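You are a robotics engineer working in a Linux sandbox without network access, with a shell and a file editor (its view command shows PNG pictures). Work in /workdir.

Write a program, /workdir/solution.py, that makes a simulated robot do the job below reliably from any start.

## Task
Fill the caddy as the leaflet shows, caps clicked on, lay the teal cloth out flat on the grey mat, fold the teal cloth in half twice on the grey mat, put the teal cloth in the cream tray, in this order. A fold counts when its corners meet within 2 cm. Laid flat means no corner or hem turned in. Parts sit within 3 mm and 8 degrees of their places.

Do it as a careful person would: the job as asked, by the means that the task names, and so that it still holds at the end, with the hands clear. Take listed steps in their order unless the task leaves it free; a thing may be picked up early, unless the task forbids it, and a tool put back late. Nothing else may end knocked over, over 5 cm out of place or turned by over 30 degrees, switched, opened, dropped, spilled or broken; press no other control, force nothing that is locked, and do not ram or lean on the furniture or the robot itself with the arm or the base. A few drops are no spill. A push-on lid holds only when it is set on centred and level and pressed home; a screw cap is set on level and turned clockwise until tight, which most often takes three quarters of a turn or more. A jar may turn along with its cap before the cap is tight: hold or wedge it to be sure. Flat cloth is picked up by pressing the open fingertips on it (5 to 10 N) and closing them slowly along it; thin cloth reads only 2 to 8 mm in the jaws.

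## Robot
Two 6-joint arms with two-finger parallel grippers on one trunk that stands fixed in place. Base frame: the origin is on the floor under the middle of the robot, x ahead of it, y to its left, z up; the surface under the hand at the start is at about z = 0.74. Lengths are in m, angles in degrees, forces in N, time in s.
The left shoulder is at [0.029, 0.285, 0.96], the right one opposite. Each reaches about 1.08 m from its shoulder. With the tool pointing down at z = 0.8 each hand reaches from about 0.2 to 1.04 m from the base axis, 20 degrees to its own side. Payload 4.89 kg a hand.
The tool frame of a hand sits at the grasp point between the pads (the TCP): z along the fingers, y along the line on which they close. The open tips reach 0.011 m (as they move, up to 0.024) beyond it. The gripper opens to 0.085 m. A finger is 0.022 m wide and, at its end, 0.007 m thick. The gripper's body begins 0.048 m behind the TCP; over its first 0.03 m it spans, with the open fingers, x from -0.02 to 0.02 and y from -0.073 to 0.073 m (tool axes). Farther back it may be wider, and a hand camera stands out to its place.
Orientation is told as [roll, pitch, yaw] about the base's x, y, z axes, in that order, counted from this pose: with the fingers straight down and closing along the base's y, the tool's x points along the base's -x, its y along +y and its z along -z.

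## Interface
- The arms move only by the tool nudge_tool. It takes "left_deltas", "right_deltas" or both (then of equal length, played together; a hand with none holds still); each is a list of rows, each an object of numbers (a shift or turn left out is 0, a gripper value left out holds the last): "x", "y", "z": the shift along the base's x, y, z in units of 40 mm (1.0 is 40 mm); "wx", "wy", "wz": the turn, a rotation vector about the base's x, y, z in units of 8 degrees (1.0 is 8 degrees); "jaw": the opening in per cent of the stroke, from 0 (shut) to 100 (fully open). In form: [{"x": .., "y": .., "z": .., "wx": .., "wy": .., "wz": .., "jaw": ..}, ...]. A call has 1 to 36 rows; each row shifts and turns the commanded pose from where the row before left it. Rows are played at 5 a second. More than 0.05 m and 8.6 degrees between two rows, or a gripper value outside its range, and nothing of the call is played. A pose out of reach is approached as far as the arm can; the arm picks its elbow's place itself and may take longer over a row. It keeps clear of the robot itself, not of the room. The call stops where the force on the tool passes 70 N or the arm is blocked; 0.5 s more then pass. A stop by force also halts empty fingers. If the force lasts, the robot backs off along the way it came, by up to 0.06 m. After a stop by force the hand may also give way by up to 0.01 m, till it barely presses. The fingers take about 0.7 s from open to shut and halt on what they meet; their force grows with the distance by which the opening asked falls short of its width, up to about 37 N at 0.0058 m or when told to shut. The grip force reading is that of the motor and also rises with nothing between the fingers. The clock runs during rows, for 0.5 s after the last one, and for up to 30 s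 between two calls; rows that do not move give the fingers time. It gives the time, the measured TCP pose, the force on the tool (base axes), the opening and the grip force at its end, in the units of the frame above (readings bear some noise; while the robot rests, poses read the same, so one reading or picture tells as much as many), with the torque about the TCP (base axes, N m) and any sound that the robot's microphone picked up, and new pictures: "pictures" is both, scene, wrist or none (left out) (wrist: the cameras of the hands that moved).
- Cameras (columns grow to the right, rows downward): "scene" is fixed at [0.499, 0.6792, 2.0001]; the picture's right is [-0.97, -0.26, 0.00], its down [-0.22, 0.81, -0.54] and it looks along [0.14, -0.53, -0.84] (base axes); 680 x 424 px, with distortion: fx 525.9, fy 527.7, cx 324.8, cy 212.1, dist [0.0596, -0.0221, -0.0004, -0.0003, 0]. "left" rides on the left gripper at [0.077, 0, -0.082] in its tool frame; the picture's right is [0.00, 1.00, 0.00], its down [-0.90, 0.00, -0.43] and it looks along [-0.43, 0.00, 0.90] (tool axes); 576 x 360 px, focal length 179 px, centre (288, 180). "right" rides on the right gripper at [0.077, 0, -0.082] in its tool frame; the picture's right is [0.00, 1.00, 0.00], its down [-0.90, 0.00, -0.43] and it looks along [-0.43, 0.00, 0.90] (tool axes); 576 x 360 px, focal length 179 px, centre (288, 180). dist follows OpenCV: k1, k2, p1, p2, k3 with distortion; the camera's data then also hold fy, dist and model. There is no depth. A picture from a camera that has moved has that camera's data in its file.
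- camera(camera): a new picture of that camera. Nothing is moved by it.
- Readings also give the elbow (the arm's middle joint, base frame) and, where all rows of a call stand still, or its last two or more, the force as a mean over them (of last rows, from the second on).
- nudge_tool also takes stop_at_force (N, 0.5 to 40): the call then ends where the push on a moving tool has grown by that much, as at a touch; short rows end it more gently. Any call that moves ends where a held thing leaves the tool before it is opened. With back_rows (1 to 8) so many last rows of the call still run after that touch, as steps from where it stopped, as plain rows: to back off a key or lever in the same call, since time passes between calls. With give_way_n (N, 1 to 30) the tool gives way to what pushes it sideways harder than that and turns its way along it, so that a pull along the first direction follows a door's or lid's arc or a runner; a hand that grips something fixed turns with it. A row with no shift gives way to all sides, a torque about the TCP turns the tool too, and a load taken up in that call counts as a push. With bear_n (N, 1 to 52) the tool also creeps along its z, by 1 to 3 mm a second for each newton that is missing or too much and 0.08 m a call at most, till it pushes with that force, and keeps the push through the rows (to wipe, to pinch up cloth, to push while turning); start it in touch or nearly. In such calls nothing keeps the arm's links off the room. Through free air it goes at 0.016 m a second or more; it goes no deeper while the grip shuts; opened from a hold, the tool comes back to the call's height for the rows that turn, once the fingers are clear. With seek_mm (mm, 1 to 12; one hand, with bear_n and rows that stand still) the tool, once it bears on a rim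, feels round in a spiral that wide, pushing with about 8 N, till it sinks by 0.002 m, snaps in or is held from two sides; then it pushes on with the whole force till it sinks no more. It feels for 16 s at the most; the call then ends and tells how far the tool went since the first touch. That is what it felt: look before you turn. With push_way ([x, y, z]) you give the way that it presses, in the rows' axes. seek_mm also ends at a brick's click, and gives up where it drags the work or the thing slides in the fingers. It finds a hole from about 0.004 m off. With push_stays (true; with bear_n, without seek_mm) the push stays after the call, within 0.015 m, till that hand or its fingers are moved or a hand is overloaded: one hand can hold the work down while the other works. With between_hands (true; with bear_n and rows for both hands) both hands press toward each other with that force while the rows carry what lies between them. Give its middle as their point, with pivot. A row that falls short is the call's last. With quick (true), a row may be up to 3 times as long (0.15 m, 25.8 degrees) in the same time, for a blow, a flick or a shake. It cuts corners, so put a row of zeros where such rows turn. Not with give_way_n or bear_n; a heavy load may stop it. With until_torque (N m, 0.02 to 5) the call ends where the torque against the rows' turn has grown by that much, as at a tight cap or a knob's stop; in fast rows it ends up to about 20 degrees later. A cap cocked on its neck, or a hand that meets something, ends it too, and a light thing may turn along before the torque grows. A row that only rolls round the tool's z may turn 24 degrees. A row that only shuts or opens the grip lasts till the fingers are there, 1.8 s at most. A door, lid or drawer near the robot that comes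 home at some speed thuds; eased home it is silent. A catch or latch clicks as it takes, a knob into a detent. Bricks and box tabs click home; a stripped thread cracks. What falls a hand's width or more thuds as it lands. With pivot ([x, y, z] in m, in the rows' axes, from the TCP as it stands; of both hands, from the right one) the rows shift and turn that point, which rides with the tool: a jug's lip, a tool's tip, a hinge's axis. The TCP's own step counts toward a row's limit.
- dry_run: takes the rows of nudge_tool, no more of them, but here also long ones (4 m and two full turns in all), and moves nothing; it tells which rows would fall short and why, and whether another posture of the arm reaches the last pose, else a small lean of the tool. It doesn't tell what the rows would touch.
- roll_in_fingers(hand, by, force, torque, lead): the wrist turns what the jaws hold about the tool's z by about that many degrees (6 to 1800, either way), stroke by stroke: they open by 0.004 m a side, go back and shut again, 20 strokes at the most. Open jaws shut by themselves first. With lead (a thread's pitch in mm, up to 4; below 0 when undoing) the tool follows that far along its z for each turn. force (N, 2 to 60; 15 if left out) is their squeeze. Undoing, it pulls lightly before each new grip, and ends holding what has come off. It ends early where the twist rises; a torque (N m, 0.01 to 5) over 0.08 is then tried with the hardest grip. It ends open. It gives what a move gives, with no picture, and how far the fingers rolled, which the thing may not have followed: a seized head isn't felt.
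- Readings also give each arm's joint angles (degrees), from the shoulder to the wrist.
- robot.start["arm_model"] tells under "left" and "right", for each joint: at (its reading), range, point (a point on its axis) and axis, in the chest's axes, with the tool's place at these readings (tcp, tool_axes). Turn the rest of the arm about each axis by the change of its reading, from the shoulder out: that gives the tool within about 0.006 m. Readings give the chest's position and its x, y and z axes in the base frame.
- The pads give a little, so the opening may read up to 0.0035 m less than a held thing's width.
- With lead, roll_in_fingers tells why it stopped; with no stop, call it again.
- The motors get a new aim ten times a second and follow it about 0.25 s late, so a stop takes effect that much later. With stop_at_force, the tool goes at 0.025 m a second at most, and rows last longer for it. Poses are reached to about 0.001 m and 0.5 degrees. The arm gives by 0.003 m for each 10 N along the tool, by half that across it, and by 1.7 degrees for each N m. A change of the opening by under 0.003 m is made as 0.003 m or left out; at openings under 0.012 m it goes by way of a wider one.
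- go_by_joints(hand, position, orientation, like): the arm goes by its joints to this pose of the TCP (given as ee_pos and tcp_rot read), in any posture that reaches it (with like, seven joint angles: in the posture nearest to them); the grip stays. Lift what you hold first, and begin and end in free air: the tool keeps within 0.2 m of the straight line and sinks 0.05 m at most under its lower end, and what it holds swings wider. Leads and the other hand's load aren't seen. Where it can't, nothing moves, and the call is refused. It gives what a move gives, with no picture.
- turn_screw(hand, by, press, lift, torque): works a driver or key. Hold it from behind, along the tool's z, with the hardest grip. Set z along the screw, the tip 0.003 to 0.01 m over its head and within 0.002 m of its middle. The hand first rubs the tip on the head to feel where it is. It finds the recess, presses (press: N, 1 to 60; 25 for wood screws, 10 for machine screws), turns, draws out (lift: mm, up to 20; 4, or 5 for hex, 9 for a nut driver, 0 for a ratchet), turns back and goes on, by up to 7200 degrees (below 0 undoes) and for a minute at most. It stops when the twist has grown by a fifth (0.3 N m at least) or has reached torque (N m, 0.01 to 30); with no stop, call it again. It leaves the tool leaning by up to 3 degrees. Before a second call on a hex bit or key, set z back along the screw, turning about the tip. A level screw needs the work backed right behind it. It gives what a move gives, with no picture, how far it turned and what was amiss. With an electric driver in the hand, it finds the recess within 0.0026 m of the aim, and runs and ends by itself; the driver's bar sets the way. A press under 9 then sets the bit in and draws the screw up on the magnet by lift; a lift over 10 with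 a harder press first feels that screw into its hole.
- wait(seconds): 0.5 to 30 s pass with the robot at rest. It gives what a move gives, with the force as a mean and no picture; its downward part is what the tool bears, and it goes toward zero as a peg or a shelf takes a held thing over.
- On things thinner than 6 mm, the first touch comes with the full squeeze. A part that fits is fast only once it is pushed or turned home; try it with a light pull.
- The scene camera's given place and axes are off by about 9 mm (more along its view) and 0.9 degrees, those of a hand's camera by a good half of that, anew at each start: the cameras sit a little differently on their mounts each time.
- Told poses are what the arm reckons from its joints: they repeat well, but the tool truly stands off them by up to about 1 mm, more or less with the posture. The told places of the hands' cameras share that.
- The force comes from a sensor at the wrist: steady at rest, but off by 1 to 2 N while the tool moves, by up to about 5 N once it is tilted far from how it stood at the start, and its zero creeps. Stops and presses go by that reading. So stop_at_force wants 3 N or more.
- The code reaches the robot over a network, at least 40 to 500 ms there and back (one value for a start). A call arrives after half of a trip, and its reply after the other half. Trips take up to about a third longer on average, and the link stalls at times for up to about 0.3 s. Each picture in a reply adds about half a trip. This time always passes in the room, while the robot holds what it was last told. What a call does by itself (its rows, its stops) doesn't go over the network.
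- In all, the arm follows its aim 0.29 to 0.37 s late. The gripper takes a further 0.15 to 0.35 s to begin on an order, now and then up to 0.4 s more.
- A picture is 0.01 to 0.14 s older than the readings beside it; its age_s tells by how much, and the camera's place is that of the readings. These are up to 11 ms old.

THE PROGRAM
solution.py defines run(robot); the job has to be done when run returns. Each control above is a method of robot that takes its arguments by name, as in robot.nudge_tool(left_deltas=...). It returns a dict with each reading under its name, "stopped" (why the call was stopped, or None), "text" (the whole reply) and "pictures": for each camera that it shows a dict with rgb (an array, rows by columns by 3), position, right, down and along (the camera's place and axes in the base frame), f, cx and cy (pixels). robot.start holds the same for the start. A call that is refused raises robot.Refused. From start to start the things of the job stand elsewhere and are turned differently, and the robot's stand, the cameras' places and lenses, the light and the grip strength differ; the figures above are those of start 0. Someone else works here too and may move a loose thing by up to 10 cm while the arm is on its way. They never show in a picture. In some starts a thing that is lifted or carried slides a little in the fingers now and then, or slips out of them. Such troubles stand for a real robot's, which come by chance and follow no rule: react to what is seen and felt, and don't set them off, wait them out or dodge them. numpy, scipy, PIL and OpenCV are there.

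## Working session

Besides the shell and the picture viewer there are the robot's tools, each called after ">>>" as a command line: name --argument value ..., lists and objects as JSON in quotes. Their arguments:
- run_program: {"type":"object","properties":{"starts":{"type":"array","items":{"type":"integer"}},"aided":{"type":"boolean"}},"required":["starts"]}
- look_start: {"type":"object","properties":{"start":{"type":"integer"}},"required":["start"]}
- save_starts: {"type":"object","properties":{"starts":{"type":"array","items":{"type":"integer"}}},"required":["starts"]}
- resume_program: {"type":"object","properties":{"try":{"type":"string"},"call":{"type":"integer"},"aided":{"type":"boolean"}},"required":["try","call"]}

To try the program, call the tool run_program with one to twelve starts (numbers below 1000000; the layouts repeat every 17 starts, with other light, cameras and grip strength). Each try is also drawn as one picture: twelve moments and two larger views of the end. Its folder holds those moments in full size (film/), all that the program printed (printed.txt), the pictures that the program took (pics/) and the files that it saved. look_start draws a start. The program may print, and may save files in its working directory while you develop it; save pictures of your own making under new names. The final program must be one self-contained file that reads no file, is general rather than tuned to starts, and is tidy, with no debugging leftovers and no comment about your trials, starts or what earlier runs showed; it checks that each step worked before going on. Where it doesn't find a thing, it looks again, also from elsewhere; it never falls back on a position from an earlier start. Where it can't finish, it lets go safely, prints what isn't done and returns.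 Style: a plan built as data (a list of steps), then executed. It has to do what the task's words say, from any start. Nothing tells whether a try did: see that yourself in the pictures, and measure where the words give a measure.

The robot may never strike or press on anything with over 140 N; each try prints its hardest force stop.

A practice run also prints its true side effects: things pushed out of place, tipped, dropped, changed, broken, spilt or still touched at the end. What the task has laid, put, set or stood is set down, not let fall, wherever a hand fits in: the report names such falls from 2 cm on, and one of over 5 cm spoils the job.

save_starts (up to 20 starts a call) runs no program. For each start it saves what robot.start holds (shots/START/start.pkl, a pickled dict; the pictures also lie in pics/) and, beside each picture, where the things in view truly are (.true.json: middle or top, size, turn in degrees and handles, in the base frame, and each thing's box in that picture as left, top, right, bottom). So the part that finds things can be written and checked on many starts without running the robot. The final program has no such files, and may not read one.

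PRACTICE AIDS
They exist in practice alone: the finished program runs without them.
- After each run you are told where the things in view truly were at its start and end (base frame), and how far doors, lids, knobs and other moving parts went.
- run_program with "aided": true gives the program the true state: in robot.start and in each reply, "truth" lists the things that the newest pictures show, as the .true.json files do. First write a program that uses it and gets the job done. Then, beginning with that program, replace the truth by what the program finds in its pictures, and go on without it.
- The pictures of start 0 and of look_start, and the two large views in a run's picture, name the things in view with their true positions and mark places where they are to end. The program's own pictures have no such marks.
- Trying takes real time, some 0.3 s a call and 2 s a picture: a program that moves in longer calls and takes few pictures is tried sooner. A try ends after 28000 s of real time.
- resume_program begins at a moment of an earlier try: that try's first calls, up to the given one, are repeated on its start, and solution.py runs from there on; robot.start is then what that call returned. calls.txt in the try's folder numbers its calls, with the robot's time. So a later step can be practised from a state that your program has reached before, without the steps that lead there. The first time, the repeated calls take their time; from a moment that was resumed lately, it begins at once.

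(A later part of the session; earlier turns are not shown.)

>>> run_program --starts '[176,177,178,179,180,181,182,183,184,185,186,187]' --aided false

```text
start 176: the program ran to its end; ended at 1068 s after 620 calls; force stops 0; side effects: none; picture: runs/076_start176/film.png
truly, at the start (base frame, m): screen spray bottle middle [0.807, -0.356, 0.782], turned 97.0 degrees; alcohol bottle middle [0.812, -0.21, 0.777], turned -8.0 degrees; lens polish bottle middle [0.758, -0.285, 0.773], turned -44.0 degrees; swab tube middle [0.841, -0.509, 0.767], turned -12.0 degrees; air blower middle [0.659, -0.441, 0.781], turned 175.0 degrees; lens brush middle [0.788, -0.559, 0.775], turned -22.0 degrees; cleaning putty pot middle [0.667, -0.505, 0.761], turned 120.0 degrees; blue bottle cap middle [0.654, -0.317, 0.75], turned 66.0 degrees; red bottle cap middle [0.807, -0.459, 0.75], turned 38.0 degrees; green bottle cap middle [0.701, -0.299, 0.75], turned 94.0 degrees; teal cloth middle [0.691, 0.324, 0.757], its own corners [[0.619, 0.401, 0.771], [0.673, 0.343, 0.741], [0.772, 0.308, 0.741], [0.677, 0.413, 0.741]], 27% lying open; grey mat top [0.833, 0.015, 0.742], turned -90.0 degrees; cream tray top [0.978, 0.345, 0.744], turned -100.0 degrees; cleaning caddy middle [0.916, -0.325, 0.75], turned -90.0 degrees; cream tray middle [0.978, 0.345, 0.751], turned -100.0 degrees
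truly, at the end (base frame, m): screen spray bottle middle [0.944, -0.266, 0.786], turned 97.0 degrees; alcohol bottle middle [0.944, -0.325, 0.781], turned -8.0 degrees; lens polish bottle middle [0.944, -0.386, 0.777], turned -43.0 degrees; swab tube middle [0.886, -0.245, 0.772], turned -12.0 degrees; air blower middle [0.887, -0.298, 0.786], turned 175.0 degrees; lens brush middle [0.886, -0.353, 0.779], turned -22.0 degrees; cleaning putty pot middle [0.887, -0.405, 0.766], turned 166.0 degrees; blue bottle cap middle [0.944, -0.266, 0.827], turned 73.0 degrees; red bottle cap middle [0.944, -0.325, 0.817], turned 61.0 degrees; green bottle cap middle [0.944, -0.386, 0.809], turned 97.0 degrees; teal cloth middle [0.988, 0.348, 0.749], its own corners [[0.908, 0.291, 0.751], [0.907, 0.29, 0.749], [0.902, 0.303, 0.749], [0.916, 0.298, 0.745]], 26% lying open; grey mat top [0.833, 0.015, 0.742], turned -90.0 degrees; cream tray top [0.978, 0.345, 0.744], turned -100.0 degrees; cleaning caddy middle [0.916, -0.325, 0.75], turned -90.0 degrees; cream tray middle [0.978, 0.345, 0.751], turned -100.0 degrees
Done: find the mat and the table.
Done: find the caddy.
Done: put the lens polish bottle in the caddy.
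Done: put the alcohol bottle in the caddy.
Done: put the screen spray bottle in the caddy.
Done: click the green cap on.
Done: click the red cap on.
Done: click the blue cap on.
Done: put the putty pot in the caddy.
Done: put the air blower in the caddy.
Done: put the swab tube in the caddy.
Done: put the lens brush in the caddy.
Done: check the caddy.
Done: lay the cloth out flat on the mat.
Done: fold the cloth in half.
Done: fold the cloth in half again.
Done: put the cloth in the tray.
Done: check the cloth in the tray.
Done: check that the caddy is still filled.

start 177: the program ran to its end; ended at 906 s after 498 calls; force stops 0; side effects: none; picture: runs/076_start177/film.png
truly, at the start (base frame, m): screen spray bottle middle [0.615, -0.355, 0.782], turned -11.0 degrees; alcohol bottle middle [0.666, -0.18, 0.777], turned 173.0 degrees; lens polish bottle middle [0.626, -0.241, 0.773], turned 179.0 degrees; swab tube middle [0.533, -0.264, 0.767], turned -130.0 degrees; air blower middle [0.706, -0.242, 0.781], turned 11.0 degrees; lens brush middle [0.672, -0.407, 0.775], turned -35.0 degrees; cleaning putty pot middle [0.598, -0.175, 0.761], turned -55.0 degrees; blue bottle cap middle [0.645, -0.292, 0.75], turned -116.0 degrees; red bottle cap middle [0.551, -0.386, 0.75], turned -134.0 degrees; green bottle cap middle [0.707, -0.36, 0.75], turned 160.0 degrees; teal cloth middle [0.618, 0.364, 0.759], its own corners [[0.577, 0.454, 0.775], [0.615, 0.402, 0.741], [0.693, 0.324, 0.741], [0.624, 0.435, 0.76]], 24% lying open; grey mat top [0.733, 0.065, 0.742], turned -90.0 degrees; cream tray top [0.875, 0.391, 0.744], turned -86.0 degrees; cleaning caddy middle [0.816, -0.275, 0.75], turned -90.0 degrees; leaflet middle [1.044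, -0.098, 0.873], turned -100.0 degrees
truly, at the end (base frame, m): screen spray bottle middle [0.843, -0.215, 0.786], turned -11.0 degrees; alcohol bottle middle [0.844, -0.275, 0.781], turned 165.0 degrees; lens polish bottle middle [0.844, -0.334, 0.777], turned 180.0 degrees; swab tube middle [0.787, -0.193, 0.772], turned -130.0 degrees; air blower middle [0.788, -0.248, 0.786], turned 14.0 degrees; lens brush middle [0.786, -0.301, 0.779], turned -35.0 degrees; cleaning putty pot middle [0.788, -0.354, 0.766], turned -55.0 degrees; blue bottle cap middle [0.843, -0.215, 0.827], turned -116.0 degrees; red bottle cap middle [0.844, -0.275, 0.817], turned -134.0 degrees; green bottle cap middle [0.844, -0.334, 0.809], turned 125.0 degrees; teal cloth middle [0.875, 0.389, 0.748], its own corners [[0.796, 0.326, 0.76], [0.802, 0.333, 0.745], [0.801, 0.33, 0.746], [0.797, 0.328, 0.749]], 27% lying open; grey mat top [0.733, 0.065, 0.742], turned -90.0 degrees; cream tray top [0.875, 0.391, 0.744], turned -86.0 degrees; cleaning caddy middle [0.816, -0.275, 0.75], turned -90.0 degrees; cream tray middle [0.875, 0.391, 0.751], turned -86.0 degrees
Done: find the mat and the table.
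Done: find the caddy.
Done: put the lens polish bottle in the caddy.
Done: put the alcohol bottle in the caddy.
Done: put the screen spray bottle in the caddy.
Done: click the green cap on.
Done: click the red cap on.
Done: click the blue cap on.
Done: put the putty pot in the caddy.
Done: put the air blower in the caddy.
Done: put the swab tube in the caddy.
Done: put the lens brush in the caddy.
Done: check the caddy.
Done: lay the cloth out flat on the mat.
Done: fold the cloth in half.
Done: fold the cloth in half again.
Done: put the cloth in the tray.
Done: check the cloth in the tray.
Done: check that the caddy is still filled.

start 178: the program ran to its end; ended at 914 s after 430 calls; force stops 0; side effects: none; picture: runs/076_start178/film.png
truly, at the start (base frame, m): screen spray bottle middle [0.785, -0.343, 0.782], turned -62.0 degrees; alcohol bottle middle [0.856, -0.514, 0.777], turned 78.0 degrees; lens polish bottle middle [0.646, -0.267, 0.773], turned -85.0 degrees; swab tube middle [0.712, -0.507, 0.767], turned 25.0 degrees; air blower middle [0.697, -0.333, 0.781], turned 85.0 degrees; lens brush middle [0.766, -0.425, 0.775], turned 35.0 degrees; cleaning putty pot middle [0.773, -0.256, 0.761], turned 165.0 degrees; blue bottle cap middle [0.628, -0.136, 0.75], turned -42.0 degrees; red bottle cap middle [0.638, -0.411, 0.75], turned -86.0 degrees; green bottle cap middle [0.777, -0.557, 0.75], turned 3.0 degrees; teal cloth middle [0.698, 0.256, 0.763], its own corners [[0.655, 0.339, 0.751], [0.707, 0.288, 0.741], [0.795, 0.211, 0.746], [0.652, 0.33, 0.761]], 21% lying open; grey mat top [0.833, 0.015, 0.742], turned -90.0 degrees; cream tray top [0.995, 0.37, 0.744], turned -91.0 degrees; cleaning caddy middle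 [0.916, -0.325, 0.75], turned -90.0 degrees
truly, at the end (base frame, m): screen spray bottle middle [0.944, -0.265, 0.786], turned -62.0 degrees; alcohol bottle middle [0.944, -0.326, 0.781], turned 78.0 degrees; lens polish bottle middle [0.944, -0.386, 0.777], turned -85.0 degrees; swab tube middle [0.887, -0.245, 0.772], turned 25.0 degrees; air blower middle [0.888, -0.298, 0.786], turned 84.0 degrees; lens brush middle [0.887, -0.353, 0.779], turned 35.0 degrees; cleaning putty pot middle [0.887, -0.405, 0.766], turned 165.0 degrees; blue bottle cap middle [0.944, -0.265, 0.827], turned -42.0 degrees; red bottle cap middle [0.944, -0.326, 0.817], turned -85.0 degrees; green bottle cap middle [0.944, -0.386, 0.809], turned 4.0 degrees; teal cloth middle [0.995, 0.368, 0.749], its own corners [[0.922, 0.319, 0.745], [0.92, 0.311, 0.751], [0.911, 0.307, 0.746], [0.92, 0.308, 0.745]], 26% lying open; grey mat top [0.833, 0.015, 0.742], turned -90.0 degrees; cream tray top [0.995, 0.37, 0.744], turned -91.0 degrees; cleaning caddy middle [0.916, -0.325, 0.75], turned -90.0 degrees; cream tray middle [0.995, 0.37, 0.751], turned -91.0 degrees
Done: find the mat and the table.
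Done: find the caddy.
Done: put the lens polish bottle in the caddy.
Done: put the alcohol bottle in the caddy.
Done: put the screen spray bottle in the caddy.
Done: click the green cap on.
Done: click the red cap on.
Done: click the blue cap on.
Done: put the putty pot in the caddy.
Done: put the air blower in the caddy.
Done: put the swab tube in the caddy.
Done: put the lens brush in the caddy.
Done: check the caddy.
Done: lay the cloth out flat on the mat.
Done: fold the cloth in half.
Done: fold the cloth in half again.
Done: put the cloth in the tray.
Done: check the cloth in the tray.
Done: check that the caddy is still filled.

start 179: the program ran to its end; ended at 2331 s after 1181 calls; force stops 0; side effects: none; picture: runs/076_start179/film.png
truly, at the start (base frame, m): screen spray bottle middle [0.751, -0.272, 0.782], turned -121.0 degrees; alcohol bottle middle [0.712, -0.367, 0.777], turned 155.0 degrees; lens polish bottle middle [0.605, -0.204, 0.773], turned 103.0 degrees; swab tube middle [0.634, -0.461, 0.767], turned 117.0 degrees; air blower middle [0.828, -0.5, 0.781], turned 37.0 degrees; lens brush middle [0.622, -0.34, 0.775], turned 50.0 degrees; cleaning putty pot middle [0.659, -0.265, 0.761], turned -142.0 degrees; blue bottle cap middle [0.733, -0.207, 0.75], turned 71.0 degrees; red bottle cap middle [0.677, -0.196, 0.75], turned -13.0 degrees; green bottle cap middle [0.776, -0.369, 0.75], turned -93.0 degrees; teal cloth middle [0.647, 0.339, 0.765], its own corners [[0.576, 0.415, 0.757], [0.645, 0.382, 0.741], [0.709, 0.347, 0.741], [0.615, 0.407, 0.779]], 17% lying open; grey mat top [0.783, 0.065, 0.742], turned -90.0 degrees; cream tray top [0.999, 0.407, 0.744], turned -116.0 degrees; cleaning caddy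 middle [0.866, -0.275, 0.75], turned -90.0 degrees
truly, at the end (base frame, m): screen spray bottle middle [0.893, -0.215, 0.786], turned -121.0 degrees; alcohol bottle middle [0.894, -0.275, 0.781], turned 156.0 degrees; lens polish bottle middle [0.893, -0.334, 0.777], turned 104.0 degrees; swab tube middle [0.837, -0.193, 0.772], turned 118.0 degrees; air blower middle [0.837, -0.247, 0.786], turned 38.0 degrees; lens brush middle [0.836, -0.302, 0.779], turned 50.0 degrees; cleaning putty pot middle [0.837, -0.353, 0.766], turned -150.0 degrees; blue bottle cap middle [0.893, -0.215, 0.827], turned 72.0 degrees; red bottle cap middle [0.894, -0.275, 0.817], turned -44.0 degrees; green bottle cap middle [0.893, -0.334, 0.809], turned -93.0 degrees; teal cloth middle [0.761, 0.062, 0.744], its own corners [[0.615, -0.086, 0.746], [0.612, 0.203, 0.743], [0.908, 0.21, 0.746], [0.9, -0.07, 0.758]], 100% lying open; grey mat top [0.783, 0.065, 0.742], turned -90.0 degrees; cream tray top [0.999, 0.407, 0.744], turned -116.0 degrees; cleaning caddy middle [0.866, -0.275, 0.75], turned -90.0 degrees
Done: find the mat and the table.
Done: find the caddy.
Done: put the lens polish bottle in the caddy.
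Done: put the alcohol bottle in the caddy.
Done: put the screen spray bottle in the caddy.
Done: click the green cap on.
Done: click the red cap on.
Done: click the blue cap on.
Done: put the putty pot in the caddy.
Done: put the air blower in the caddy.
Done: put the swab tube in the caddy.
Done: put the lens brush in the caddy.
Done: check the caddy.
Stopped: the cloth doesn't come to lie flat. Not done: lay the cloth out flat on the mat; fold the cloth in half; fold the cloth in half again; put the cloth in the tray; check the cloth in the tray; check that the caddy is still filled.

start 180: the program ran to its end; ended at 1007 s after 531 calls; force stops 0; side effects: none; picture: runs/076_start180/film.png
truly, at the start (base frame, m): screen spray bottle middle [0.743, -0.486, 0.782], turned 3.0 degrees; alcohol bottle middle [0.676, -0.164, 0.777], turned -158.0 degrees; lens polish bottle middle [0.702, -0.321, 0.773], turned 51.0 degrees; swab tube middle [0.689, -0.421, 0.767], turned 135.0 degrees; air blower middle [0.522, -0.279, 0.781], turned -37.0 degrees; lens brush middle [0.606, -0.316, 0.775], turned 105.0 degrees; cleaning putty pot middle [0.595, -0.215, 0.761], turned -142.0 degrees; blue bottle cap middle [0.598, -0.396, 0.75], turned -140.0 degrees; red bottle cap middle [0.542, -0.376, 0.75], turned 25.0 degrees; green bottle cap middle [0.581, -0.151, 0.75], turned -156.0 degrees; teal cloth middle [0.611, 0.397, 0.763], its own corners [[0.53, 0.443, 0.763], [0.61, 0.407, 0.741], [0.709, 0.412, 0.744], [0.563, 0.445, 0.756]], 20% lying open; grey mat top [0.733, 0.065, 0.742], turned -90.0 degrees; cream tray top [0.98, 0.382, 0.744], turned -105.0 degrees; cleaning caddy middle [0.816, -0.275, 0.75], turned -90.0 degrees
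truly, at the end (base frame, m): screen spray bottle middle [0.843, -0.216, 0.786], turned 3.0 degrees; alcohol bottle middle [0.844, -0.275, 0.781], turned -158.0 degrees; lens polish bottle middle [0.844, -0.335, 0.777], turned 51.0 degrees; swab tube middle [0.787, -0.195, 0.772], turned 135.0 degrees; air blower middle [0.787, -0.248, 0.786], turned -37.0 degrees; lens brush middle [0.786, -0.302, 0.779], turned 105.0 degrees; cleaning putty pot middle [0.787, -0.354, 0.766], turned -142.0 degrees; blue bottle cap middle [0.843, -0.216, 0.827], turned -133.0 degrees; red bottle cap middle [0.844, -0.275, 0.817], turned 25.0 degrees; green bottle cap middle [0.844, -0.335, 0.809], turned -107.0 degrees; teal cloth middle [0.974, 0.372, 0.75], its own corners [[0.876, 0.339, 0.747], [0.879, 0.347, 0.751], [0.892, 0.342, 0.745], [0.885, 0.344, 0.746]], 26% lying open; grey mat top [0.733, 0.065, 0.742], turned -90.0 degrees; cream tray top [0.98, 0.382, 0.744], turned -105.0 degrees; cleaning caddy middle [0.816, -0.275, 0.75], turned -90.0 degrees
Done: find the mat and the table.
Done: find the caddy.
Done: put the lens polish bottle in the caddy.
Done: put the alcohol bottle in the caddy.
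Done: put the screen spray bottle in the caddy.
Done: click the green cap on.
Done: click the red cap on.
Done: click the blue cap on.
Done: put the putty pot in the caddy.
Done: put the air blower in the caddy.
Done: put the swab tube in the caddy.
Done: put the lens brush in the caddy.
Done: check the caddy.
Done: lay the cloth out flat on the mat.
Done: fold the cloth in half.
Done: fold the cloth in half again.
Done: put the cloth in the tray.
Done: check the cloth in the tray.
Done: check that the caddy is still filled.

start 181: the program ran to its end; ended at 1159 s after 587 calls; force stops 0; side effects: none; picture: runs/076_start181/film.png
truly, at the start (base frame, m): screen spray bottle middle [0.699, -0.586, 0.782], turned -35.0 degrees; alcohol bottle middle [0.651, -0.313, 0.777], turned 171.0 degrees; lens polish bottle middle [0.716, -0.274, 0.773], turned -83.0 degrees; swab tube middle [0.742, -0.364, 0.767], turned -75.0 degrees; air blower middle [0.689, -0.46, 0.781], turned -130.0 degrees; lens brush middle [0.581, -0.342, 0.775], turned -168.0 degrees; cleaning putty pot middle [0.6, -0.249, 0.761], turned -60.0 degrees; blue bottle cap middle [0.681, -0.382, 0.75], turned 131.0 degrees; red bottle cap middle [0.637, -0.562, 0.75], turned -72.0 degrees; green bottle cap middle [0.745, -0.528, 0.75], turned 98.0 degrees; teal cloth middle [0.676, 0.227, 0.757], its own corners [[0.62, 0.321, 0.756], [0.665, 0.268, 0.741], [0.751, 0.183, 0.741], [0.668, 0.302, 0.758]], 26% lying open; grey mat top [0.783, -0.035, 0.742], turned -90.0 degrees; cream tray top [0.943, 0.331, 0.744], turned -80.0 degrees; cleaning caddy middle [0.866, -0.375, 0.75], turned -90.0 degrees
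truly, at the end (base frame, m): screen spray bottle middle [0.894, -0.316, 0.786], turned -36.0 degrees; alcohol bottle middle [0.893, -0.376, 0.781], turned 170.0 degrees; lens polish bottle middle [0.894, -0.436, 0.777], turned -82.0 degrees; swab tube middle [0.838, -0.295, 0.772], turned -75.0 degrees; air blower middle [0.837, -0.349, 0.786], turned -131.0 degrees; lens brush middle [0.837, -0.402, 0.779], turned -168.0 degrees; cleaning putty pot middle [0.837, -0.455, 0.766], turned -61.0 degrees; blue bottle cap middle [0.894, -0.316, 0.827], turned 78.0 degrees; red bottle cap middle [0.893, -0.376, 0.817], turned -72.0 degrees; green bottle cap middle [0.894, -0.436, 0.809], turned 99.0 degrees; teal cloth middle [0.939, 0.325, 0.75], its own corners [[0.859, 0.262, 0.753], [0.863, 0.264, 0.75], [0.876, 0.266, 0.745], [0.863, 0.263, 0.754]], 26% lying open; grey mat top [0.783, -0.035, 0.742], turned -90.0 degrees; cream tray top [0.943, 0.331, 0.744], turned -80.0 degrees; cleaning caddy middle [0.866, -0.375, 0.75], turned -90.0 degrees; cream tray middle [0.943, 0.331, 0.751], turned -80.0 degrees
Done: find the mat and the table.
Done: find the caddy.
Done: put the lens polish bottle in the caddy.
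Done: put the alcohol bottle in the caddy.
Done: put the screen spray bottle in the caddy.
Done: click the green cap on.
Done: click the red cap on.
Done: click the blue cap on.
Done: put the putty pot in the caddy.
Done: put the air blower in the caddy.
Done: put the swab tube in the caddy.
Done: put the lens brush in the caddy.
Done: check the caddy.
Done: lay the cloth out flat on the mat.
Done: fold the cloth in half.
Done: fold the cloth in half again.
Done: put the cloth in the tray.
Done: check the cloth in the tray.
Done: check that the caddy is still filled.

start 182: the program ran to its end; ended at 1235 s after 717 calls; force stops 0; side effects: none; picture: runs/076_start182/film.png
truly, at the start (base frame, m): screen spray bottle middle [0.728, -0.409, 0.782], turned 172.0 degrees; alcohol bottle middle [0.74, -0.166, 0.777], turned -139.0 degrees; lens polish bottle middle [0.574, -0.242, 0.773], turned -117.0 degrees; swab tube middle [0.606, -0.501, 0.767], turned -85.0 degrees; air blower middle [0.876, -0.454, 0.781], turned -71.0 degrees; lens brush middle [0.579, -0.025, 0.775], turned 119.0 degrees; cleaning putty pot middle [0.631, -0.217, 0.761], turned 17.0 degrees; blue bottle cap middle [0.642, -0.291, 0.75], turned -170.0 degrees; red bottle cap middle [0.665, -0.375, 0.75], turned 179.0 degrees; green bottle cap middle [0.711, -0.305, 0.75], turned 47.0 degrees; teal cloth middle [0.636, 0.337, 0.758], its own corners [[0.553, 0.402, 0.742], [0.619, 0.356, 0.741], [0.725, 0.313, 0.741], [0.572, 0.396, 0.756]], 21% lying open; grey mat top [0.783, 0.065, 0.742], turned -90.0 degrees; cream tray top [0.974, 0.402, 0.744], turned -107.0 degrees; cleaning caddy middle [0.866, -0.275, 0.75], turned -90.0 degrees; cream tray middle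 [0.974, 0.402, 0.751], turned -107.0 degrees
truly, at the end (base frame, m): screen spray bottle middle [0.893, -0.216, 0.786], turned 172.0 degrees; alcohol bottle middle [0.893, -0.275, 0.781], turned -138.0 degrees; lens polish bottle middle [0.894, -0.335, 0.777], turned -117.0 degrees; swab tube middle [0.838, -0.194, 0.772], turned -84.0 degrees; air blower middle [0.837, -0.248, 0.786], turned -73.0 degrees; lens brush middle [0.836, -0.302, 0.779], turned 119.0 degrees; cleaning putty pot middle [0.837, -0.354, 0.766], turned 17.0 degrees; blue bottle cap middle [0.893, -0.216, 0.827], turned -133.0 degrees; red bottle cap middle [0.893, -0.275, 0.817], turned 179.0 degrees; green bottle cap middle [0.894, -0.335, 0.809], turned 46.0 degrees; teal cloth middle [0.979, 0.397, 0.748], its own corners [[0.89, 0.361, 0.755], [0.889, 0.348, 0.749], [0.892, 0.348, 0.746], [0.895, 0.362, 0.745]], 28% lying open; grey mat top [0.783, 0.065, 0.742], turned -90.0 degrees; cream tray top [0.974, 0.402, 0.744], turned -107.0 degrees; cleaning caddy middle [0.866, -0.275, 0.75], turned -90.0 degrees; cream tray middle [0.974, 0.402, 0.751], turned -107.0 degrees
Done: find the mat and the table.
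Done: find the caddy.
Done: put the lens polish bottle in the caddy.
Done: put the alcohol bottle in the caddy.
Done: put the screen spray bottle in the caddy.
Done: click the green cap on.
Done: click the red cap on.
Done: click the blue cap on.
Done: put the putty pot in the caddy.
Done: put the air blower in the caddy.
Done: put the swab tube in the caddy.
Done: put the lens brush in the caddy.
Done: check the caddy.
Done: lay the cloth out flat on the mat.
Done: fold the cloth in half.
Starting the cloth over: the corners of the folded cloth don't meet well.
Done: lay the cloth out flat on the mat.
Done: fold the cloth in half.
Done: fold the cloth in half again.
Done: put the cloth in the tray.
Done: check the cloth in the tray.
Done: check that the caddy is still filled.

start 183: the program ran to its end; ended at 1550 s after 877 calls; force stops 0; side effects: none; picture: runs/076_start183/film.png
truly, at the start (base frame, m): screen spray bottle middle [0.668, -0.242, 0.782], turned 90.0 degrees; alcohol bottle middle [0.757, -0.372, 0.777], turned -80.0 degrees; lens polish bottle middle [0.649, -0.372, 0.773], turned 21.0 degrees; swab tube middle [0.741, -0.273, 0.767], turned 17.0 degrees; air blower middle [0.659, -0.438, 0.781], turned 119.0 degrees; lens brush middle [0.601, -0.247, 0.775], turned -73.0 degrees; cleaning putty pot middle [0.728, -0.201, 0.761], turned 1.0 degrees; blue bottle cap middle [0.745, -0.474, 0.75], turned -136.0 degrees; red bottle cap middle [0.67, -0.522, 0.75], turned 97.0 degrees; green bottle cap middle [0.631, -0.297, 0.75], turned 46.0 degrees; teal cloth middle [0.683, 0.37, 0.763], its own corners [[0.605, 0.44, 0.754], [0.67, 0.414, 0.741], [0.772, 0.302, 0.741], [0.664, 0.441, 0.759]], 16% lying open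; grey mat top [0.783, 0.015, 0.742], turned -90.0 degrees; cream tray top [0.915, 0.338, 0.744], turned -91.0 degrees; cream tray middle [0.915, 0.338, 0.751], turned -91.0 degrees; cleaning caddy middle [0.866, -0.325, 0.75], turned -90.0 degrees
truly, at the end (base frame, m): screen spray bottle middle [0.893, -0.265, 0.786], turned 90.0 degrees; alcohol bottle middle [0.894, -0.326, 0.781], turned -80.0 degrees; lens polish bottle middle [0.894, -0.385, 0.777], turned 59.0 degrees; swab tube middle [0.836, -0.244, 0.772], turned 17.0 degrees; air blower middle [0.836, -0.299, 0.786], turned 119.0 degrees; lens brush middle [0.836, -0.352, 0.779], turned -73.0 degrees; cleaning putty pot middle [0.837, -0.404, 0.766], turned 11.0 degrees; blue bottle cap middle [0.893, -0.265, 0.827], turned -136.0 degrees; red bottle cap middle [0.894, -0.326, 0.817], turned 134.0 degrees; green bottle cap middle [0.894, -0.385, 0.809], turned 69.0 degrees; teal cloth middle [0.917, 0.331, 0.748], its own corners [[0.845, 0.263, 0.761], [0.844, 0.265, 0.755], [0.841, 0.279, 0.745], [0.84, 0.279, 0.76]], 27% lying open; grey mat top [0.783, 0.015, 0.742], turned -90.0 degrees; cream tray top [0.915, 0.338, 0.744], turned -91.0 degrees; cleaning caddy middle [0.866, -0.325, 0.75], turned -90.0 degrees; cream tray middle [0.915, 0.338, 0.751], turned -91.0 degrees
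Done: find the mat and the table.
Done: find the caddy.
Done: put the lens polish bottle in the caddy.
Done: put the alcohol bottle in the caddy.
Done: put the screen spray bottle in the caddy.
Done: click the green cap on.
Done: click the red cap on.
Done: click the blue cap on.
Done: put the putty pot in the caddy.
Done: put the air blower in the caddy.
Done: put the swab tube in the caddy.
Done: put the lens brush in the caddy.
Done: check the caddy.
Done: lay the cloth out flat on the mat.
Done: fold the cloth in half.
Done: fold the cloth in half again.
Done: put the cloth in the tray.
Done: check the cloth in the tray.
Done: check that the caddy is still filled.

start 184: the program ran to its end; ended at 2472 s after 1318 calls; force stops 0; side effects: none; picture: runs/076_start184/film.png
truly, at the start (base frame, m): screen spray bottle middle [0.678, -0.398, 0.782], turned -91.0 degrees; alcohol bottle middle [0.641, -0.214, 0.777], turned 58.0 degrees; lens polish bottle middle [0.583, -0.369, 0.773], turned 125.0 degrees; swab tube middle [0.714, -0.17, 0.767], turned 82.0 degrees; air blower middle [0.656, -0.485, 0.781], turned -39.0 degrees; lens brush middle [0.665, -0.163, 0.775], turned 32.0 degrees; cleaning putty pot middle [0.524, -0.178, 0.761], turned -19.0 degrees; blue bottle cap middle [0.711, -0.317, 0.75], turned 133.0 degrees; red bottle cap middle [0.552, -0.25, 0.75], turned -120.0 degrees; green bottle cap middle [0.581, -0.181, 0.75], turned 171.0 degrees; teal cloth middle [0.605, 0.377, 0.768], its own corners [[0.522, 0.433, 0.754], [0.606, 0.398, 0.741], [0.68, 0.398, 0.741], [0.551, 0.403, 0.77]], 18% lying open; grey mat top [0.733, 0.065, 0.742], turned -90.0 degrees; cream tray top [0.879, 0.391, 0.744], turned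 -88.0 degrees; cleaning caddy middle [0.816, -0.275, 0.75], turned -90.0 degrees
truly, at the end (base frame, m): screen spray bottle middle [0.842, -0.208, 0.786], turned -91.0 degrees; alcohol bottle middle [0.841, -0.268, 0.781], turned 27.0 degrees; lens polish bottle middle [0.841, -0.328, 0.777], turned 125.0 degrees; swab tube middle [0.785, -0.187, 0.772], turned 80.0 degrees; air blower middle [0.785, -0.241, 0.786], turned -41.0 degrees; lens brush middle [0.784, -0.295, 0.779], turned 31.0 degrees; cleaning putty pot middle [0.784, -0.347, 0.766], turned -19.0 degrees; blue bottle cap middle [0.842, -0.208, 0.827], turned 133.0 degrees; red bottle cap middle [0.841, -0.268, 0.817], turned -98.0 degrees; green bottle cap middle [0.841, -0.328, 0.809], turned 170.0 degrees; teal cloth middle [0.722, 0.05, 0.747], its own corners [[0.747, -0.028, 0.744], [0.564, 0.182, 0.745], [0.857, 0.187, 0.744], [0.827, -0.072, 0.743]], 75% lying open; grey mat top [0.733, 0.065, 0.742], turned -90.0 degrees; cream tray top [0.879, 0.391, 0.744], turned -88.0 degrees; cleaning caddy middle [0.814, -0.267, 0.75], turned -90.0 degrees; cream tray middle [0.879, 0.391, 0.751], turned -88.0 degrees
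Done: find the mat and the table.
Done: find the caddy.
Done: put the lens polish bottle in the caddy.
Done: put the alcohol bottle in the caddy.
Done: put the screen spray bottle in the caddy.
Done: click the green cap on.
Done: click the red cap on.
Done: click the blue cap on.
Done: put the putty pot in the caddy.
Done: put the air blower in the caddy.
Done: put the swab tube in the caddy.
Done: put the lens brush in the caddy.
Done: check the caddy.
Done: lay the cloth out flat on the mat.
Done: fold the cloth in half.
Starting the cloth over: the layers don't slide on each other.
Done: lay the cloth out flat on the mat.
Done: fold the cloth in half.
Starting the cloth over: the first fold is askew.
Done: lay the cloth out flat on the mat.
Done: fold the cloth in half.
Starting the cloth over: the corners of the folded cloth don't meet well.
Stopped: the cloth doesn't come to lie flat. Not done: lay the cloth out flat on the mat; fold the cloth in half; fold the cloth in half again; put the cloth in the tray; check the cloth in the tray; check that the caddy is still filled.

start 185: the program ran to its end; ended at 1824 s after 1029 calls; force stops 0; side effects: none; picture: runs/076_start185/film.png
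truly, at the start (base frame, m): screen spray bottle middle [0.516, -0.259, 0.782], turned 153.0 degrees; alcohol bottle middle [0.475, -0.084, 0.777], turned 68.0 degrees; lens polish bottle middle [0.594, -0.261, 0.773], turned -44.0 degrees; swab tube middle [0.649, -0.192, 0.767], turned 93.0 degrees; air blower middle [0.717, -0.451, 0.781], turned -179.0 degrees; lens brush middle [0.558, -0.411, 0.775], turned -10.0 degrees; cleaning putty pot middle [0.575, -0.472, 0.761], turned 35.0 degrees; blue bottle cap middle [0.665, -0.3, 0.75], turned 0.0 degrees; red bottle cap middle [0.572, -0.205, 0.75], turned -3.0 degrees; green bottle cap middle [0.584, -0.162, 0.75], turned -105.0 degrees; teal cloth middle [0.571, 0.354, 0.757], its own corners [[0.522, 0.441, 0.771], [0.562, 0.385, 0.741], [0.692, 0.29, 0.747], [0.561, 0.446, 0.745]], 28% lying open; grey mat top [0.683, 0.065, 0.742], turned -90.0 degrees; cream tray top [0.846, 0.427, 0.744], turned -86.0 degrees; cleaning caddy middle [0.766, -0.275, 0.75], turned -90.0 degrees; cream tray middle [0.846, 0.427, 0.751], turned -86.0 degrees
truly, at the end (base frame, m): screen spray bottle middle [0.793, -0.214, 0.786], turned 154.0 degrees; alcohol bottle middle [0.793, -0.274, 0.781], turned 67.0 degrees; lens polish bottle middle [0.793, -0.334, 0.777], turned -44.0 degrees; swab tube middle [0.737, -0.193, 0.772], turned 93.0 degrees; air blower middle [0.737, -0.247, 0.786], turned -178.0 degrees; lens brush middle [0.736, -0.301, 0.779], turned -11.0 degrees; cleaning putty pot middle [0.738, -0.353, 0.766], turned 73.0 degrees; blue bottle cap middle [0.793, -0.214, 0.827], turned 1.0 degrees; red bottle cap middle [0.793, -0.274, 0.817], turned -7.0 degrees; green bottle cap middle [0.793, -0.334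, 0.809], turned -30.0 degrees; teal cloth middle [0.844, 0.426, 0.749], its own corners [[0.759, 0.369, 0.752], [0.77, 0.37, 0.752], [0.77, 0.373, 0.745], [0.765, 0.37, 0.745]], 27% lying open; grey mat top [0.683, 0.065, 0.742], turned -90.0 degrees; cream tray top [0.846, 0.427, 0.744], turned -86.0 degrees; cleaning caddy middle [0.766, -0.275, 0.75], turned -90.0 degrees; cream tray middle [0.846, 0.427, 0.751], turned -86.0 degrees
Done: find the mat and the table.
Done: find the caddy.
Done: put the lens polish bottle in the caddy.
Done: put the alcohol bottle in the caddy.
Done: put the screen spray bottle in the caddy.
Done: click the green cap on.
Done: click the red cap on.
Done: click the blue cap on.
Done: put the putty pot in the caddy.
Done: put the air blower in the caddy.
Done: put the swab tube in the caddy.
Done: put the lens brush in the caddy.
Done: check the caddy.
Done: lay the cloth out flat on the mat.
Done: fold the cloth in half.
Done: fold the cloth in half again.
Done: put the cloth in the tray.
Done: check the cloth in the tray.
Done: check that the caddy is still filled.

start 186: the program ran to its end; ended at 749 s after 454 calls; force stops 0; side effects: none; picture: runs/076_start186/film.png
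truly, at the start (base frame, m): screen spray bottle middle [0.4, -0.202, 0.782], turned 111.0 degrees; alcohol bottle middle [0.39, -0.542, 0.777], turned 146.0 degrees; lens polish bottle middle [0.33, -0.411, 0.773], turned -72.0 degrees; swab tube middle [0.537, -0.507, 0.767], turned 158.0 degrees; air blower middle [0.447, -0.273, 0.781], turned 55.0 degrees; lens brush middle [0.607, -0.514, 0.775], turned -146.0 degrees; cleaning putty pot middle [0.455, -0.348, 0.761], turned -37.0 degrees; blue bottle cap middle [0.315, -0.317, 0.75], turned 83.0 degrees; red bottle cap middle [0.287, -0.209, 0.75], turned -22.0 degrees; green bottle cap middle [0.336, -0.254, 0.75], turned -61.0 degrees; teal cloth middle [0.345, 0.333, 0.761], its own corners [[0.3, 0.419, 0.748], [0.362, 0.371, 0.741], [0.435, 0.283, 0.745], [0.291, 0.372, 0.749]], 20% lying open; grey mat top [0.483, 0.015, 0.742], turned -90.0 degrees; cream tray top [0.646, 0.337, 0.744], turned -107.0 degrees; cream tray middle [0.646, 0.337, 0.751], turned -107.0 degrees; leaflet middle [0.808, -0.093, 0.873], turned -87.0 degrees; cleaning caddy middle [0.566, -0.325, 0.75], turned -90.0 degrees
truly, at the end (base frame, m): screen spray bottle middle [0.595, -0.266, 0.786], turned 110.0 degrees; alcohol bottle middle [0.594, -0.327, 0.781], turned 147.0 degrees; lens polish bottle middle [0.594, -0.386, 0.777], turned -73.0 degrees; swab tube middle [0.538, -0.245, 0.772], turned 158.0 degrees; air blower middle [0.538, -0.3, 0.786], turned 55.0 degrees; lens brush middle [0.537, -0.353, 0.779], turned -145.0 degrees; cleaning putty pot middle [0.538, -0.405, 0.766], turned -8.0 degrees; blue bottle cap middle [0.595, -0.266, 0.827], turned 83.0 degrees; red bottle cap middle [0.594, -0.327,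 0.817], turned -20.0 degrees; green bottle cap middle [0.594, -0.386, 0.809], turned -61.0 degrees; teal cloth middle [0.652, 0.337, 0.749], its own corners [[0.562, 0.294, 0.756], [0.576, 0.303, 0.745], [0.562, 0.296, 0.745], [0.558, 0.297, 0.745]], 26% lying open; grey mat top [0.483, 0.015, 0.742], turned -90.0 degrees; cream tray top [0.646, 0.337, 0.744], turned -107.0 degrees; cleaning caddy middle [0.567, -0.326, 0.75], turned -90.0 degrees; cream tray middle [0.646, 0.337, 0.751], turned -107.0 degrees
Done: find the mat and the table.
Done: find the caddy.
Done: put the lens polish bottle in the caddy.
Done: put the alcohol bottle in the caddy.
Done: put the screen spray bottle in the caddy.
Done: click the green cap on.
Done: click the red cap on.
Done: click the blue cap on.
Done: put the putty pot in the caddy.
Done: put the air blower in the caddy.
Done: put the swab tube in the caddy.
Done: put the lens brush in the caddy.
Done: check the caddy.
Done: lay the cloth out flat on the mat.
Done: fold the cloth in half.
Done: fold the cloth in half again.
Done: put the cloth in the tray.
Done: check the cloth in the tray.
Done: check that the caddy is still filled.

start 187: the program ran to its end; ended at 1229 s after 618 calls; force stops 0; side effects: none; picture: runs/076_start187/film.png
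truly, at the start (base frame, m): screen spray bottle middle [0.654, -0.381, 0.782], turned 124.0 degrees; alcohol bottle middle [0.73, -0.501, 0.777], turned -164.0 degrees; lens polish bottle middle [0.801, -0.609, 0.773], turned 133.0 degrees; swab tube middle [0.616, -0.478, 0.767], turned 176.0 degrees; air blower middle [0.594, -0.42, 0.781], turned 178.0 degrees; lens brush middle [0.623, -0.571, 0.775], turned 166.0 degrees; cleaning putty pot middle [0.713, -0.3, 0.761], turned -2.0 degrees; blue bottle cap middle [0.676, -0.571, 0.75], turned -111.0 degrees; red bottle cap middle [0.653, -0.275, 0.75], turned -124.0 degrees; green bottle cap middle [0.721, -0.375, 0.75], turned 146.0 degrees; teal cloth middle [0.644, 0.278, 0.756], its own corners [[0.587, 0.367, 0.769], [0.637, 0.315, 0.741], [0.737, 0.243, 0.741], [0.649, 0.371, 0.741]], 27% lying open; grey mat top [0.783, -0.035, 0.742], turned -90.0 degrees; cream tray top [0.931, 0.306, 0.744], turned -95.0 degrees; cleaning caddy middle [0.866, -0.375, 0.75], turned -90.0 degrees
truly, at the end (base frame, m): screen spray bottle middle [0.894, -0.315, 0.786], turned 125.0 degrees; alcohol bottle middle [0.894, -0.375, 0.781], turned -164.0 degrees; lens polish bottle middle [0.894, -0.435, 0.777], turned 133.0 degrees; swab tube middle [0.838, -0.294, 0.772], turned 175.0 degrees; air blower middle [0.837, -0.348, 0.786], turned -160.0 degrees; lens brush middle [0.837, -0.402, 0.779], turned 165.0 degrees; cleaning putty pot middle [0.837, -0.454, 0.766], turned -2.0 degrees; blue bottle cap middle [0.894, -0.315, 0.827], turned -110.0 degrees; red bottle cap middle [0.894, -0.375, 0.817], turned -124.0 degrees; green bottle cap middle [0.894, -0.435, 0.809], turned -176.0 degrees; teal cloth middle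 [0.935, 0.298, 0.749], its own corners [[0.862, 0.235, 0.749], [0.848, 0.238, 0.75], [0.845, 0.255, 0.746], [0.862, 0.249, 0.745]], 28% lying open; grey mat top [0.783, -0.035, 0.742], turned -90.0 degrees; cream tray top [0.931, 0.306, 0.744], turned -95.0 degrees; cleaning caddy middle [0.866, -0.375, 0.75], turned -90.0 degrees; cream tray middle [0.931, 0.306, 0.751], turned -95.0 degrees
Done: find the mat and the table.
Done: find the caddy.
Done: put the lens polish bottle in the caddy.
Done: put the alcohol bottle in the caddy.
Done: put the screen spray bottle in the caddy.
Done: click the green cap on.
Done: click the red cap on.
Done: click the blue cap on.
Done: put the putty pot in the caddy.
Done: put the air blower in the caddy.
Done: put the swab tube in the caddy.
Done: put the lens brush in the caddy.
Done: check the caddy.
Done: lay the cloth out flat on the mat.
Done: fold the cloth in half.
Done: fold the cloth in half again.
Done: put the cloth in the tray.
Done: check the cloth in the tray.
Done: check that the caddy is still filled.
```

```bash
cd /workdir; cmp solution.py final_076.py && echo same; grep -n "PATIENCE" solution.py; grep -n "haste" solution.py | head -40; wc -l solution.py
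```

```text
same
1582:PATIENCE = 2250
1880:    while place.rig.reply["time"] < PATIENCE:
1883:        short, haste = CLOTH_SIDE - quad.sides.min(), np.interp(PATIENCE - place.rig.reply["time"], [200, 800], [1, 0])
2229:            if place.rig.reply["time"] < PATIENCE - TIME_TO_REDO:
1883:        short, haste = CLOTH_SIDE - quad.sides.min(), np.interp(PATIENCE - place.rig.reply["time"], [200, 800], [1, 0])
1887:            high = [hand for hand, curl in far_curls(place, quad).items() if curl > MOST_CURL + 0.01 * haste]
1893:        if nearly and uneven < (0.009 + 0.004 * haste if tautened else 0.006) and on_mat(place, outline.points, 0.003):
2260 solution.py
```

```bash
cd /workdir; sed -n 1570,1595p solution.py; echo ......; sed -n 1865,1935p solution.py; echo ......; sed -n 2185,2260p solution.py; grep -n "TIME_TO_REDO" solution.py
```

```text
        outline = see_cloth(views, place.grid(0.003))
        if outline:
            return see_cloth(views, around(outline.centre))
    raise Failed("the teal cloth is not to be seen on the table")


def on_mat(place, points, margin=0.0):
    return bool(np.all(np.abs((points - place.mat.centre) @ frame(place.mat.yaw)) < MAT_SIDE / 2 + margin))


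# ---------------------------------------------------------------- spreading the cloth

PATIENCE = 2250
LANE = -0.09
FLAT_AHEAD = -0.02
ALONG_HEM, OFF_HEM = 0.042, 0.022
DIAGONAL = CLOTH_SIDE * 2 ** 0.5
# The far corners end up on top of the folded cloth, where a curl stands up, and below it, where one gets tucked in.
MOST_CURL = 0.0057


def take_tip(place, hand, tip, along, yaw=0.0, clear=0.008):
    """Pinches the cloth a little way in from a point of its outline: at a corner, on the hem that runs most this way."""
    hem, other_hem = sorted(tip.hems, key=lambda h: -h @ along)
    for more, force in ((0.0, 8), (0.008, 10), (0.014, 12)):
        if 70 < tip.angle < 125:
......
    for hand in HANDS:
        if hand not in holding:
            place.fly(**{hand: aside(place, hand)})
    if holding:
        for height in (0.2, 0.02):
            rig.shift(0.03, **{hand: tips_over(place, hand, place.spot(-0.03, 0.18 * SIDE[hand] * (len(holding) - 1) / 2),
                                               height, down(rig.yaw(hand))) for hand in holding})
        release(place, *holding)


def lay_flat(place):
    """Lays the cloth out, and again from a better hold, till all its four hems show straight and at full length.

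    When time runs short, a little more curl and unevenness is let pass."""
    tautened, laid, curled, setbacks = False, 0, 0, 0
    while place.rig.reply["time"] < PATIENCE:
        outline = overview(place)
        quad, share = Quad(outline, place.mat.yaw), outline.area / CLOTH_SIDE ** 2
        short, haste = CLOTH_SIDE - quad.sides.min(), np.interp(PATIENCE - place.rig.reply["time"], [200, 800], [1, 0])
        flaw, flip = quad.corners[np.argmin(np.linalg.norm(quad.corners - quad.centre, axis=1) - quad.lacks)], False
        nearly = share > 0.97 and short < 0.016 and on_mat(place, outline.points, 0.02)
        if nearly and not tautened:
            high = [hand for hand, curl in far_curls(place, quad).items() if curl > MOST_CURL + 0.01 * haste]
            if high:
                # A corner keeps its curl: it is either brought to the near side or turned face down.
                nearly, flaw, curled = False, quad.point(1, SIDE[high[0]]), curled + 1
                flip = len(high) == 2 or curled % 2 == 0
        uneven = max(short, quad.ragged + 0.001, quad.lacks.max() - 0.001)
        if nearly and uneven < (0.009 + 0.004 * haste if tautened else 0.006) and on_mat(place, outline.points, 0.003):
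            return
        try:
            tautened = nearly and not tautened
            if tautened:
                tauten(place, quad)
            else:
                lay_out(place, outline, flaw if share > 0.93 else None, flip, setbacks + (laid % 3 == 0 < laid))
                laid, setbacks = laid + 1, 0
        except Lost as trouble:
            setbacks += 1
            let_cloth_go(place)
    raise Failed("the cloth doesn't come to lie flat")


# ---------------------------------------------------------------- folding the cloth

SPLAY = 30
TURN = 72
OPENER = "left"
RUN_UP = 0.19
BARED, BARED_TAPER, BARED_END = 0.0075, 0.0025, 0.0045
SPRING_BACK = np.array([0.0025, 0.001])
INSIDE_HEM, INSIDE_FOLD = 0.0105, 0.003
TWO_LAYERS = 0.0026
MOST_CORNER_GAP = 0.0157


def facing(angle, splayed=None, tilt=0.0):
    """Tool axes for two hands that hold a fold between them: cameras outward, fingers closing across the fold.

    A splayed hand leans outward, to make room for the other one."""
    left = heading(angle + 90)
    return {hand: turn(at(left, 0) * -tilt) @ down(angle - 90 * SIDE[hand], -SIDE[hand] * SPLAY * (hand == splayed) * left)
            for hand in HANDS}


def fold_grips(place, spots, splayed=None):
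    """Brings both hands over the line between two spots, and gives their grips there."""
    angle = bearing(spots["left"] - spots["right"]) - 90
    place.fly(LOW_TRAVEL_Z, **abreast(place, sum(spots.values()) / 2, angle, 0.26, 0.11, facing(angle, splayed)))
    return {hand: (spots[hand], axes) for hand, axes in facing(angle, splayed).items()}

......

def check_tray(place):
    """Makes sure that the cloth lies within the tray, and is still folded."""
    find_tray(place)
    outline = look_at_cloth(place, BEARER, place.tray.centre - [0.06, 0], 0.97)
    quad = Quad(outline, place.tray.yaw + 90)
    if off_tray(place, outline.points).max() > 0.01:
        raise Untidy("the cloth doesn't lie within the tray")
    if np.abs(quad.sides - CLOTH_SIDE / 2).max() > 0.03:
        raise Untidy("the cloth has come unfolded")
    check_corners(place, quad)


# ---------------------------------------------------------------- the plan

Step = namedtuple("Step", "name action arguments", defaults=((),))

SPREAD = Step("lay the cloth out flat on the mat", lay_flat)
PLAN = [
    Step("find the mat and the table", get_bearings),
    Step("find the caddy", measure_caddy),
    *(Step(f"put the {thing.name} in the caddy", set_in_socket, (thing,)) for thing in BOTTLES.values()),
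    *(Step(f"click the {colour} cap on", put_cap_on, (colour,)) for colour in CAPS),
    *(Step(f"put the {thing.name} in the caddy", set_in_socket, (thing,)) for thing in TOOLS),
    Step("check the caddy", check_caddy),
    SPREAD,
    Step("fold the cloth in half", fold_once),
    Step("fold the cloth in half again", fold_again),
    Step("put the cloth in the tray", put_in_tray),
    Step("check the cloth in the tray", check_tray),
    Step("check that the caddy is still filled", check_caddy),
]
TIME_TO_REDO = 400


def execute(place, todo):
    """Works the steps off the list. Where the cloth goes wrong, it is spread out anew while there is time."""
    while todo:
        step = todo[0]
        try:
            step.action(place, *step.arguments)
            print(f"Done: {step.name}.")
            del todo[0]
        except Lost as trouble:
            if place.rig.reply["time"] < PATIENCE - TIME_TO_REDO:
                print(f"Starting the cloth over: {trouble}.")
                todo[:] = PLAN[PLAN.index(SPREAD):]
                let_cloth_go(place)
            elif isinstance(trouble, Untidy):
                print(f"Not done well: {trouble}.")
                del todo[0]
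            else:
                raise Failed(trouble)


def withdraw(place):
    """Sets down whatever the hands still hold, and takes them clear."""
    if place.table is None:
        return
    hold = place.hold
    if hold and hold.firm():
        place.fly(**{WORKER: hold.pose(hold.origin, hold.floor + CARRY_HEIGHT, hold.yaw)})
        stand_down(place, hold)
        let_go(place, hold.thing)
    let_cloth_go(place)
    place.fly(**{hand: place.parked(hand) for hand in HANDS})


def run(robot):
    place, todo = Workplace(robot), list(PLAN)
    try:
        execute(place, todo)
    except (Failed, robot.Refused) as trouble:
        print(f"Stopped: {trouble}. Not done: {'; '.join(step.name for step in todo)}.")
    finally:
        withdraw(place)
2217:TIME_TO_REDO = 400
2229:            if place.rig.reply["time"] < PATIENCE - TIME_TO_REDO:
```

```bash
cd /workdir; for s in 179 184 187; do echo == $s; cat runs/076_start$s/printed.txt | tail -8; tail -2 runs/076_start$s/calls.txt | cut -c1-200; done
```

```text
== 179
Done: click the red cap on.
Done: click the blue cap on.
Done: put the putty pot in the caddy.
Done: put the air blower in the caddy.
Done: put the swab tube in the caddy.
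Done: put the lens brush in the caddy.
Done: check the caddy.
Stopped: the cloth doesn't come to lie flat. Not done: lay the cloth out flat on the mat; fold the cloth in half; fold the cloth in half again; put the cloth in the tray; check the cloth in the tray; check that the caddy is still filled.
1180 2329.4 s nudge_tool
1181 2330.8 s nudge_tool
== 184
Starting the cloth over: the layers don't slide on each other.
Done: lay the cloth out flat on the mat.
Done: fold the cloth in half.
Starting the cloth over: the first fold is askew.
Done: lay the cloth out flat on the mat.
Done: fold the cloth in half.
Starting the cloth over: the corners of the folded cloth don't meet well.
Stopped: the cloth doesn't come to lie flat. Not done: lay the cloth out flat on the mat; fold the cloth in half; fold the cloth in half again; put the cloth in the tray; check the cloth in the tray; check that the caddy is still filled.
1317 2470.1 s nudge_tool
1318 2471.5 s nudge_tool
== 187
Done: put the lens brush in the caddy.
Done: check the caddy.
Done: lay the cloth out flat on the mat.
Done: fold the cloth in half.
Done: fold the cloth in half again.
Done: put the cloth in the tray.
Done: check the cloth in the tray.
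Done: check that the caddy is still filled.
617 1226.7 s nudge_tool
618 1228.2 s nudge_tool
```

```bash
cd /workdir; sed -i 's/^PATIENCE = 2250$/PATIENCE = 4500/' dev/i_spread.py solution.py; diff solution.py final_076.py; python3 -m py_compile solution.py && python3 -c "import solution; print(solution.PATIENCE, len(solution.PLAN))"; grep -nE "open\(|np\.load|pickle|imwrite|imread|truth|DEV|\.save" solution.py; grep -niE "#.*(start [0-9]|trial|batch|earlier run|debug)" solution.py
```

```text
1582c1582
< PATIENCE = 4500
---
> PATIENCE = 2250
4500 19
```

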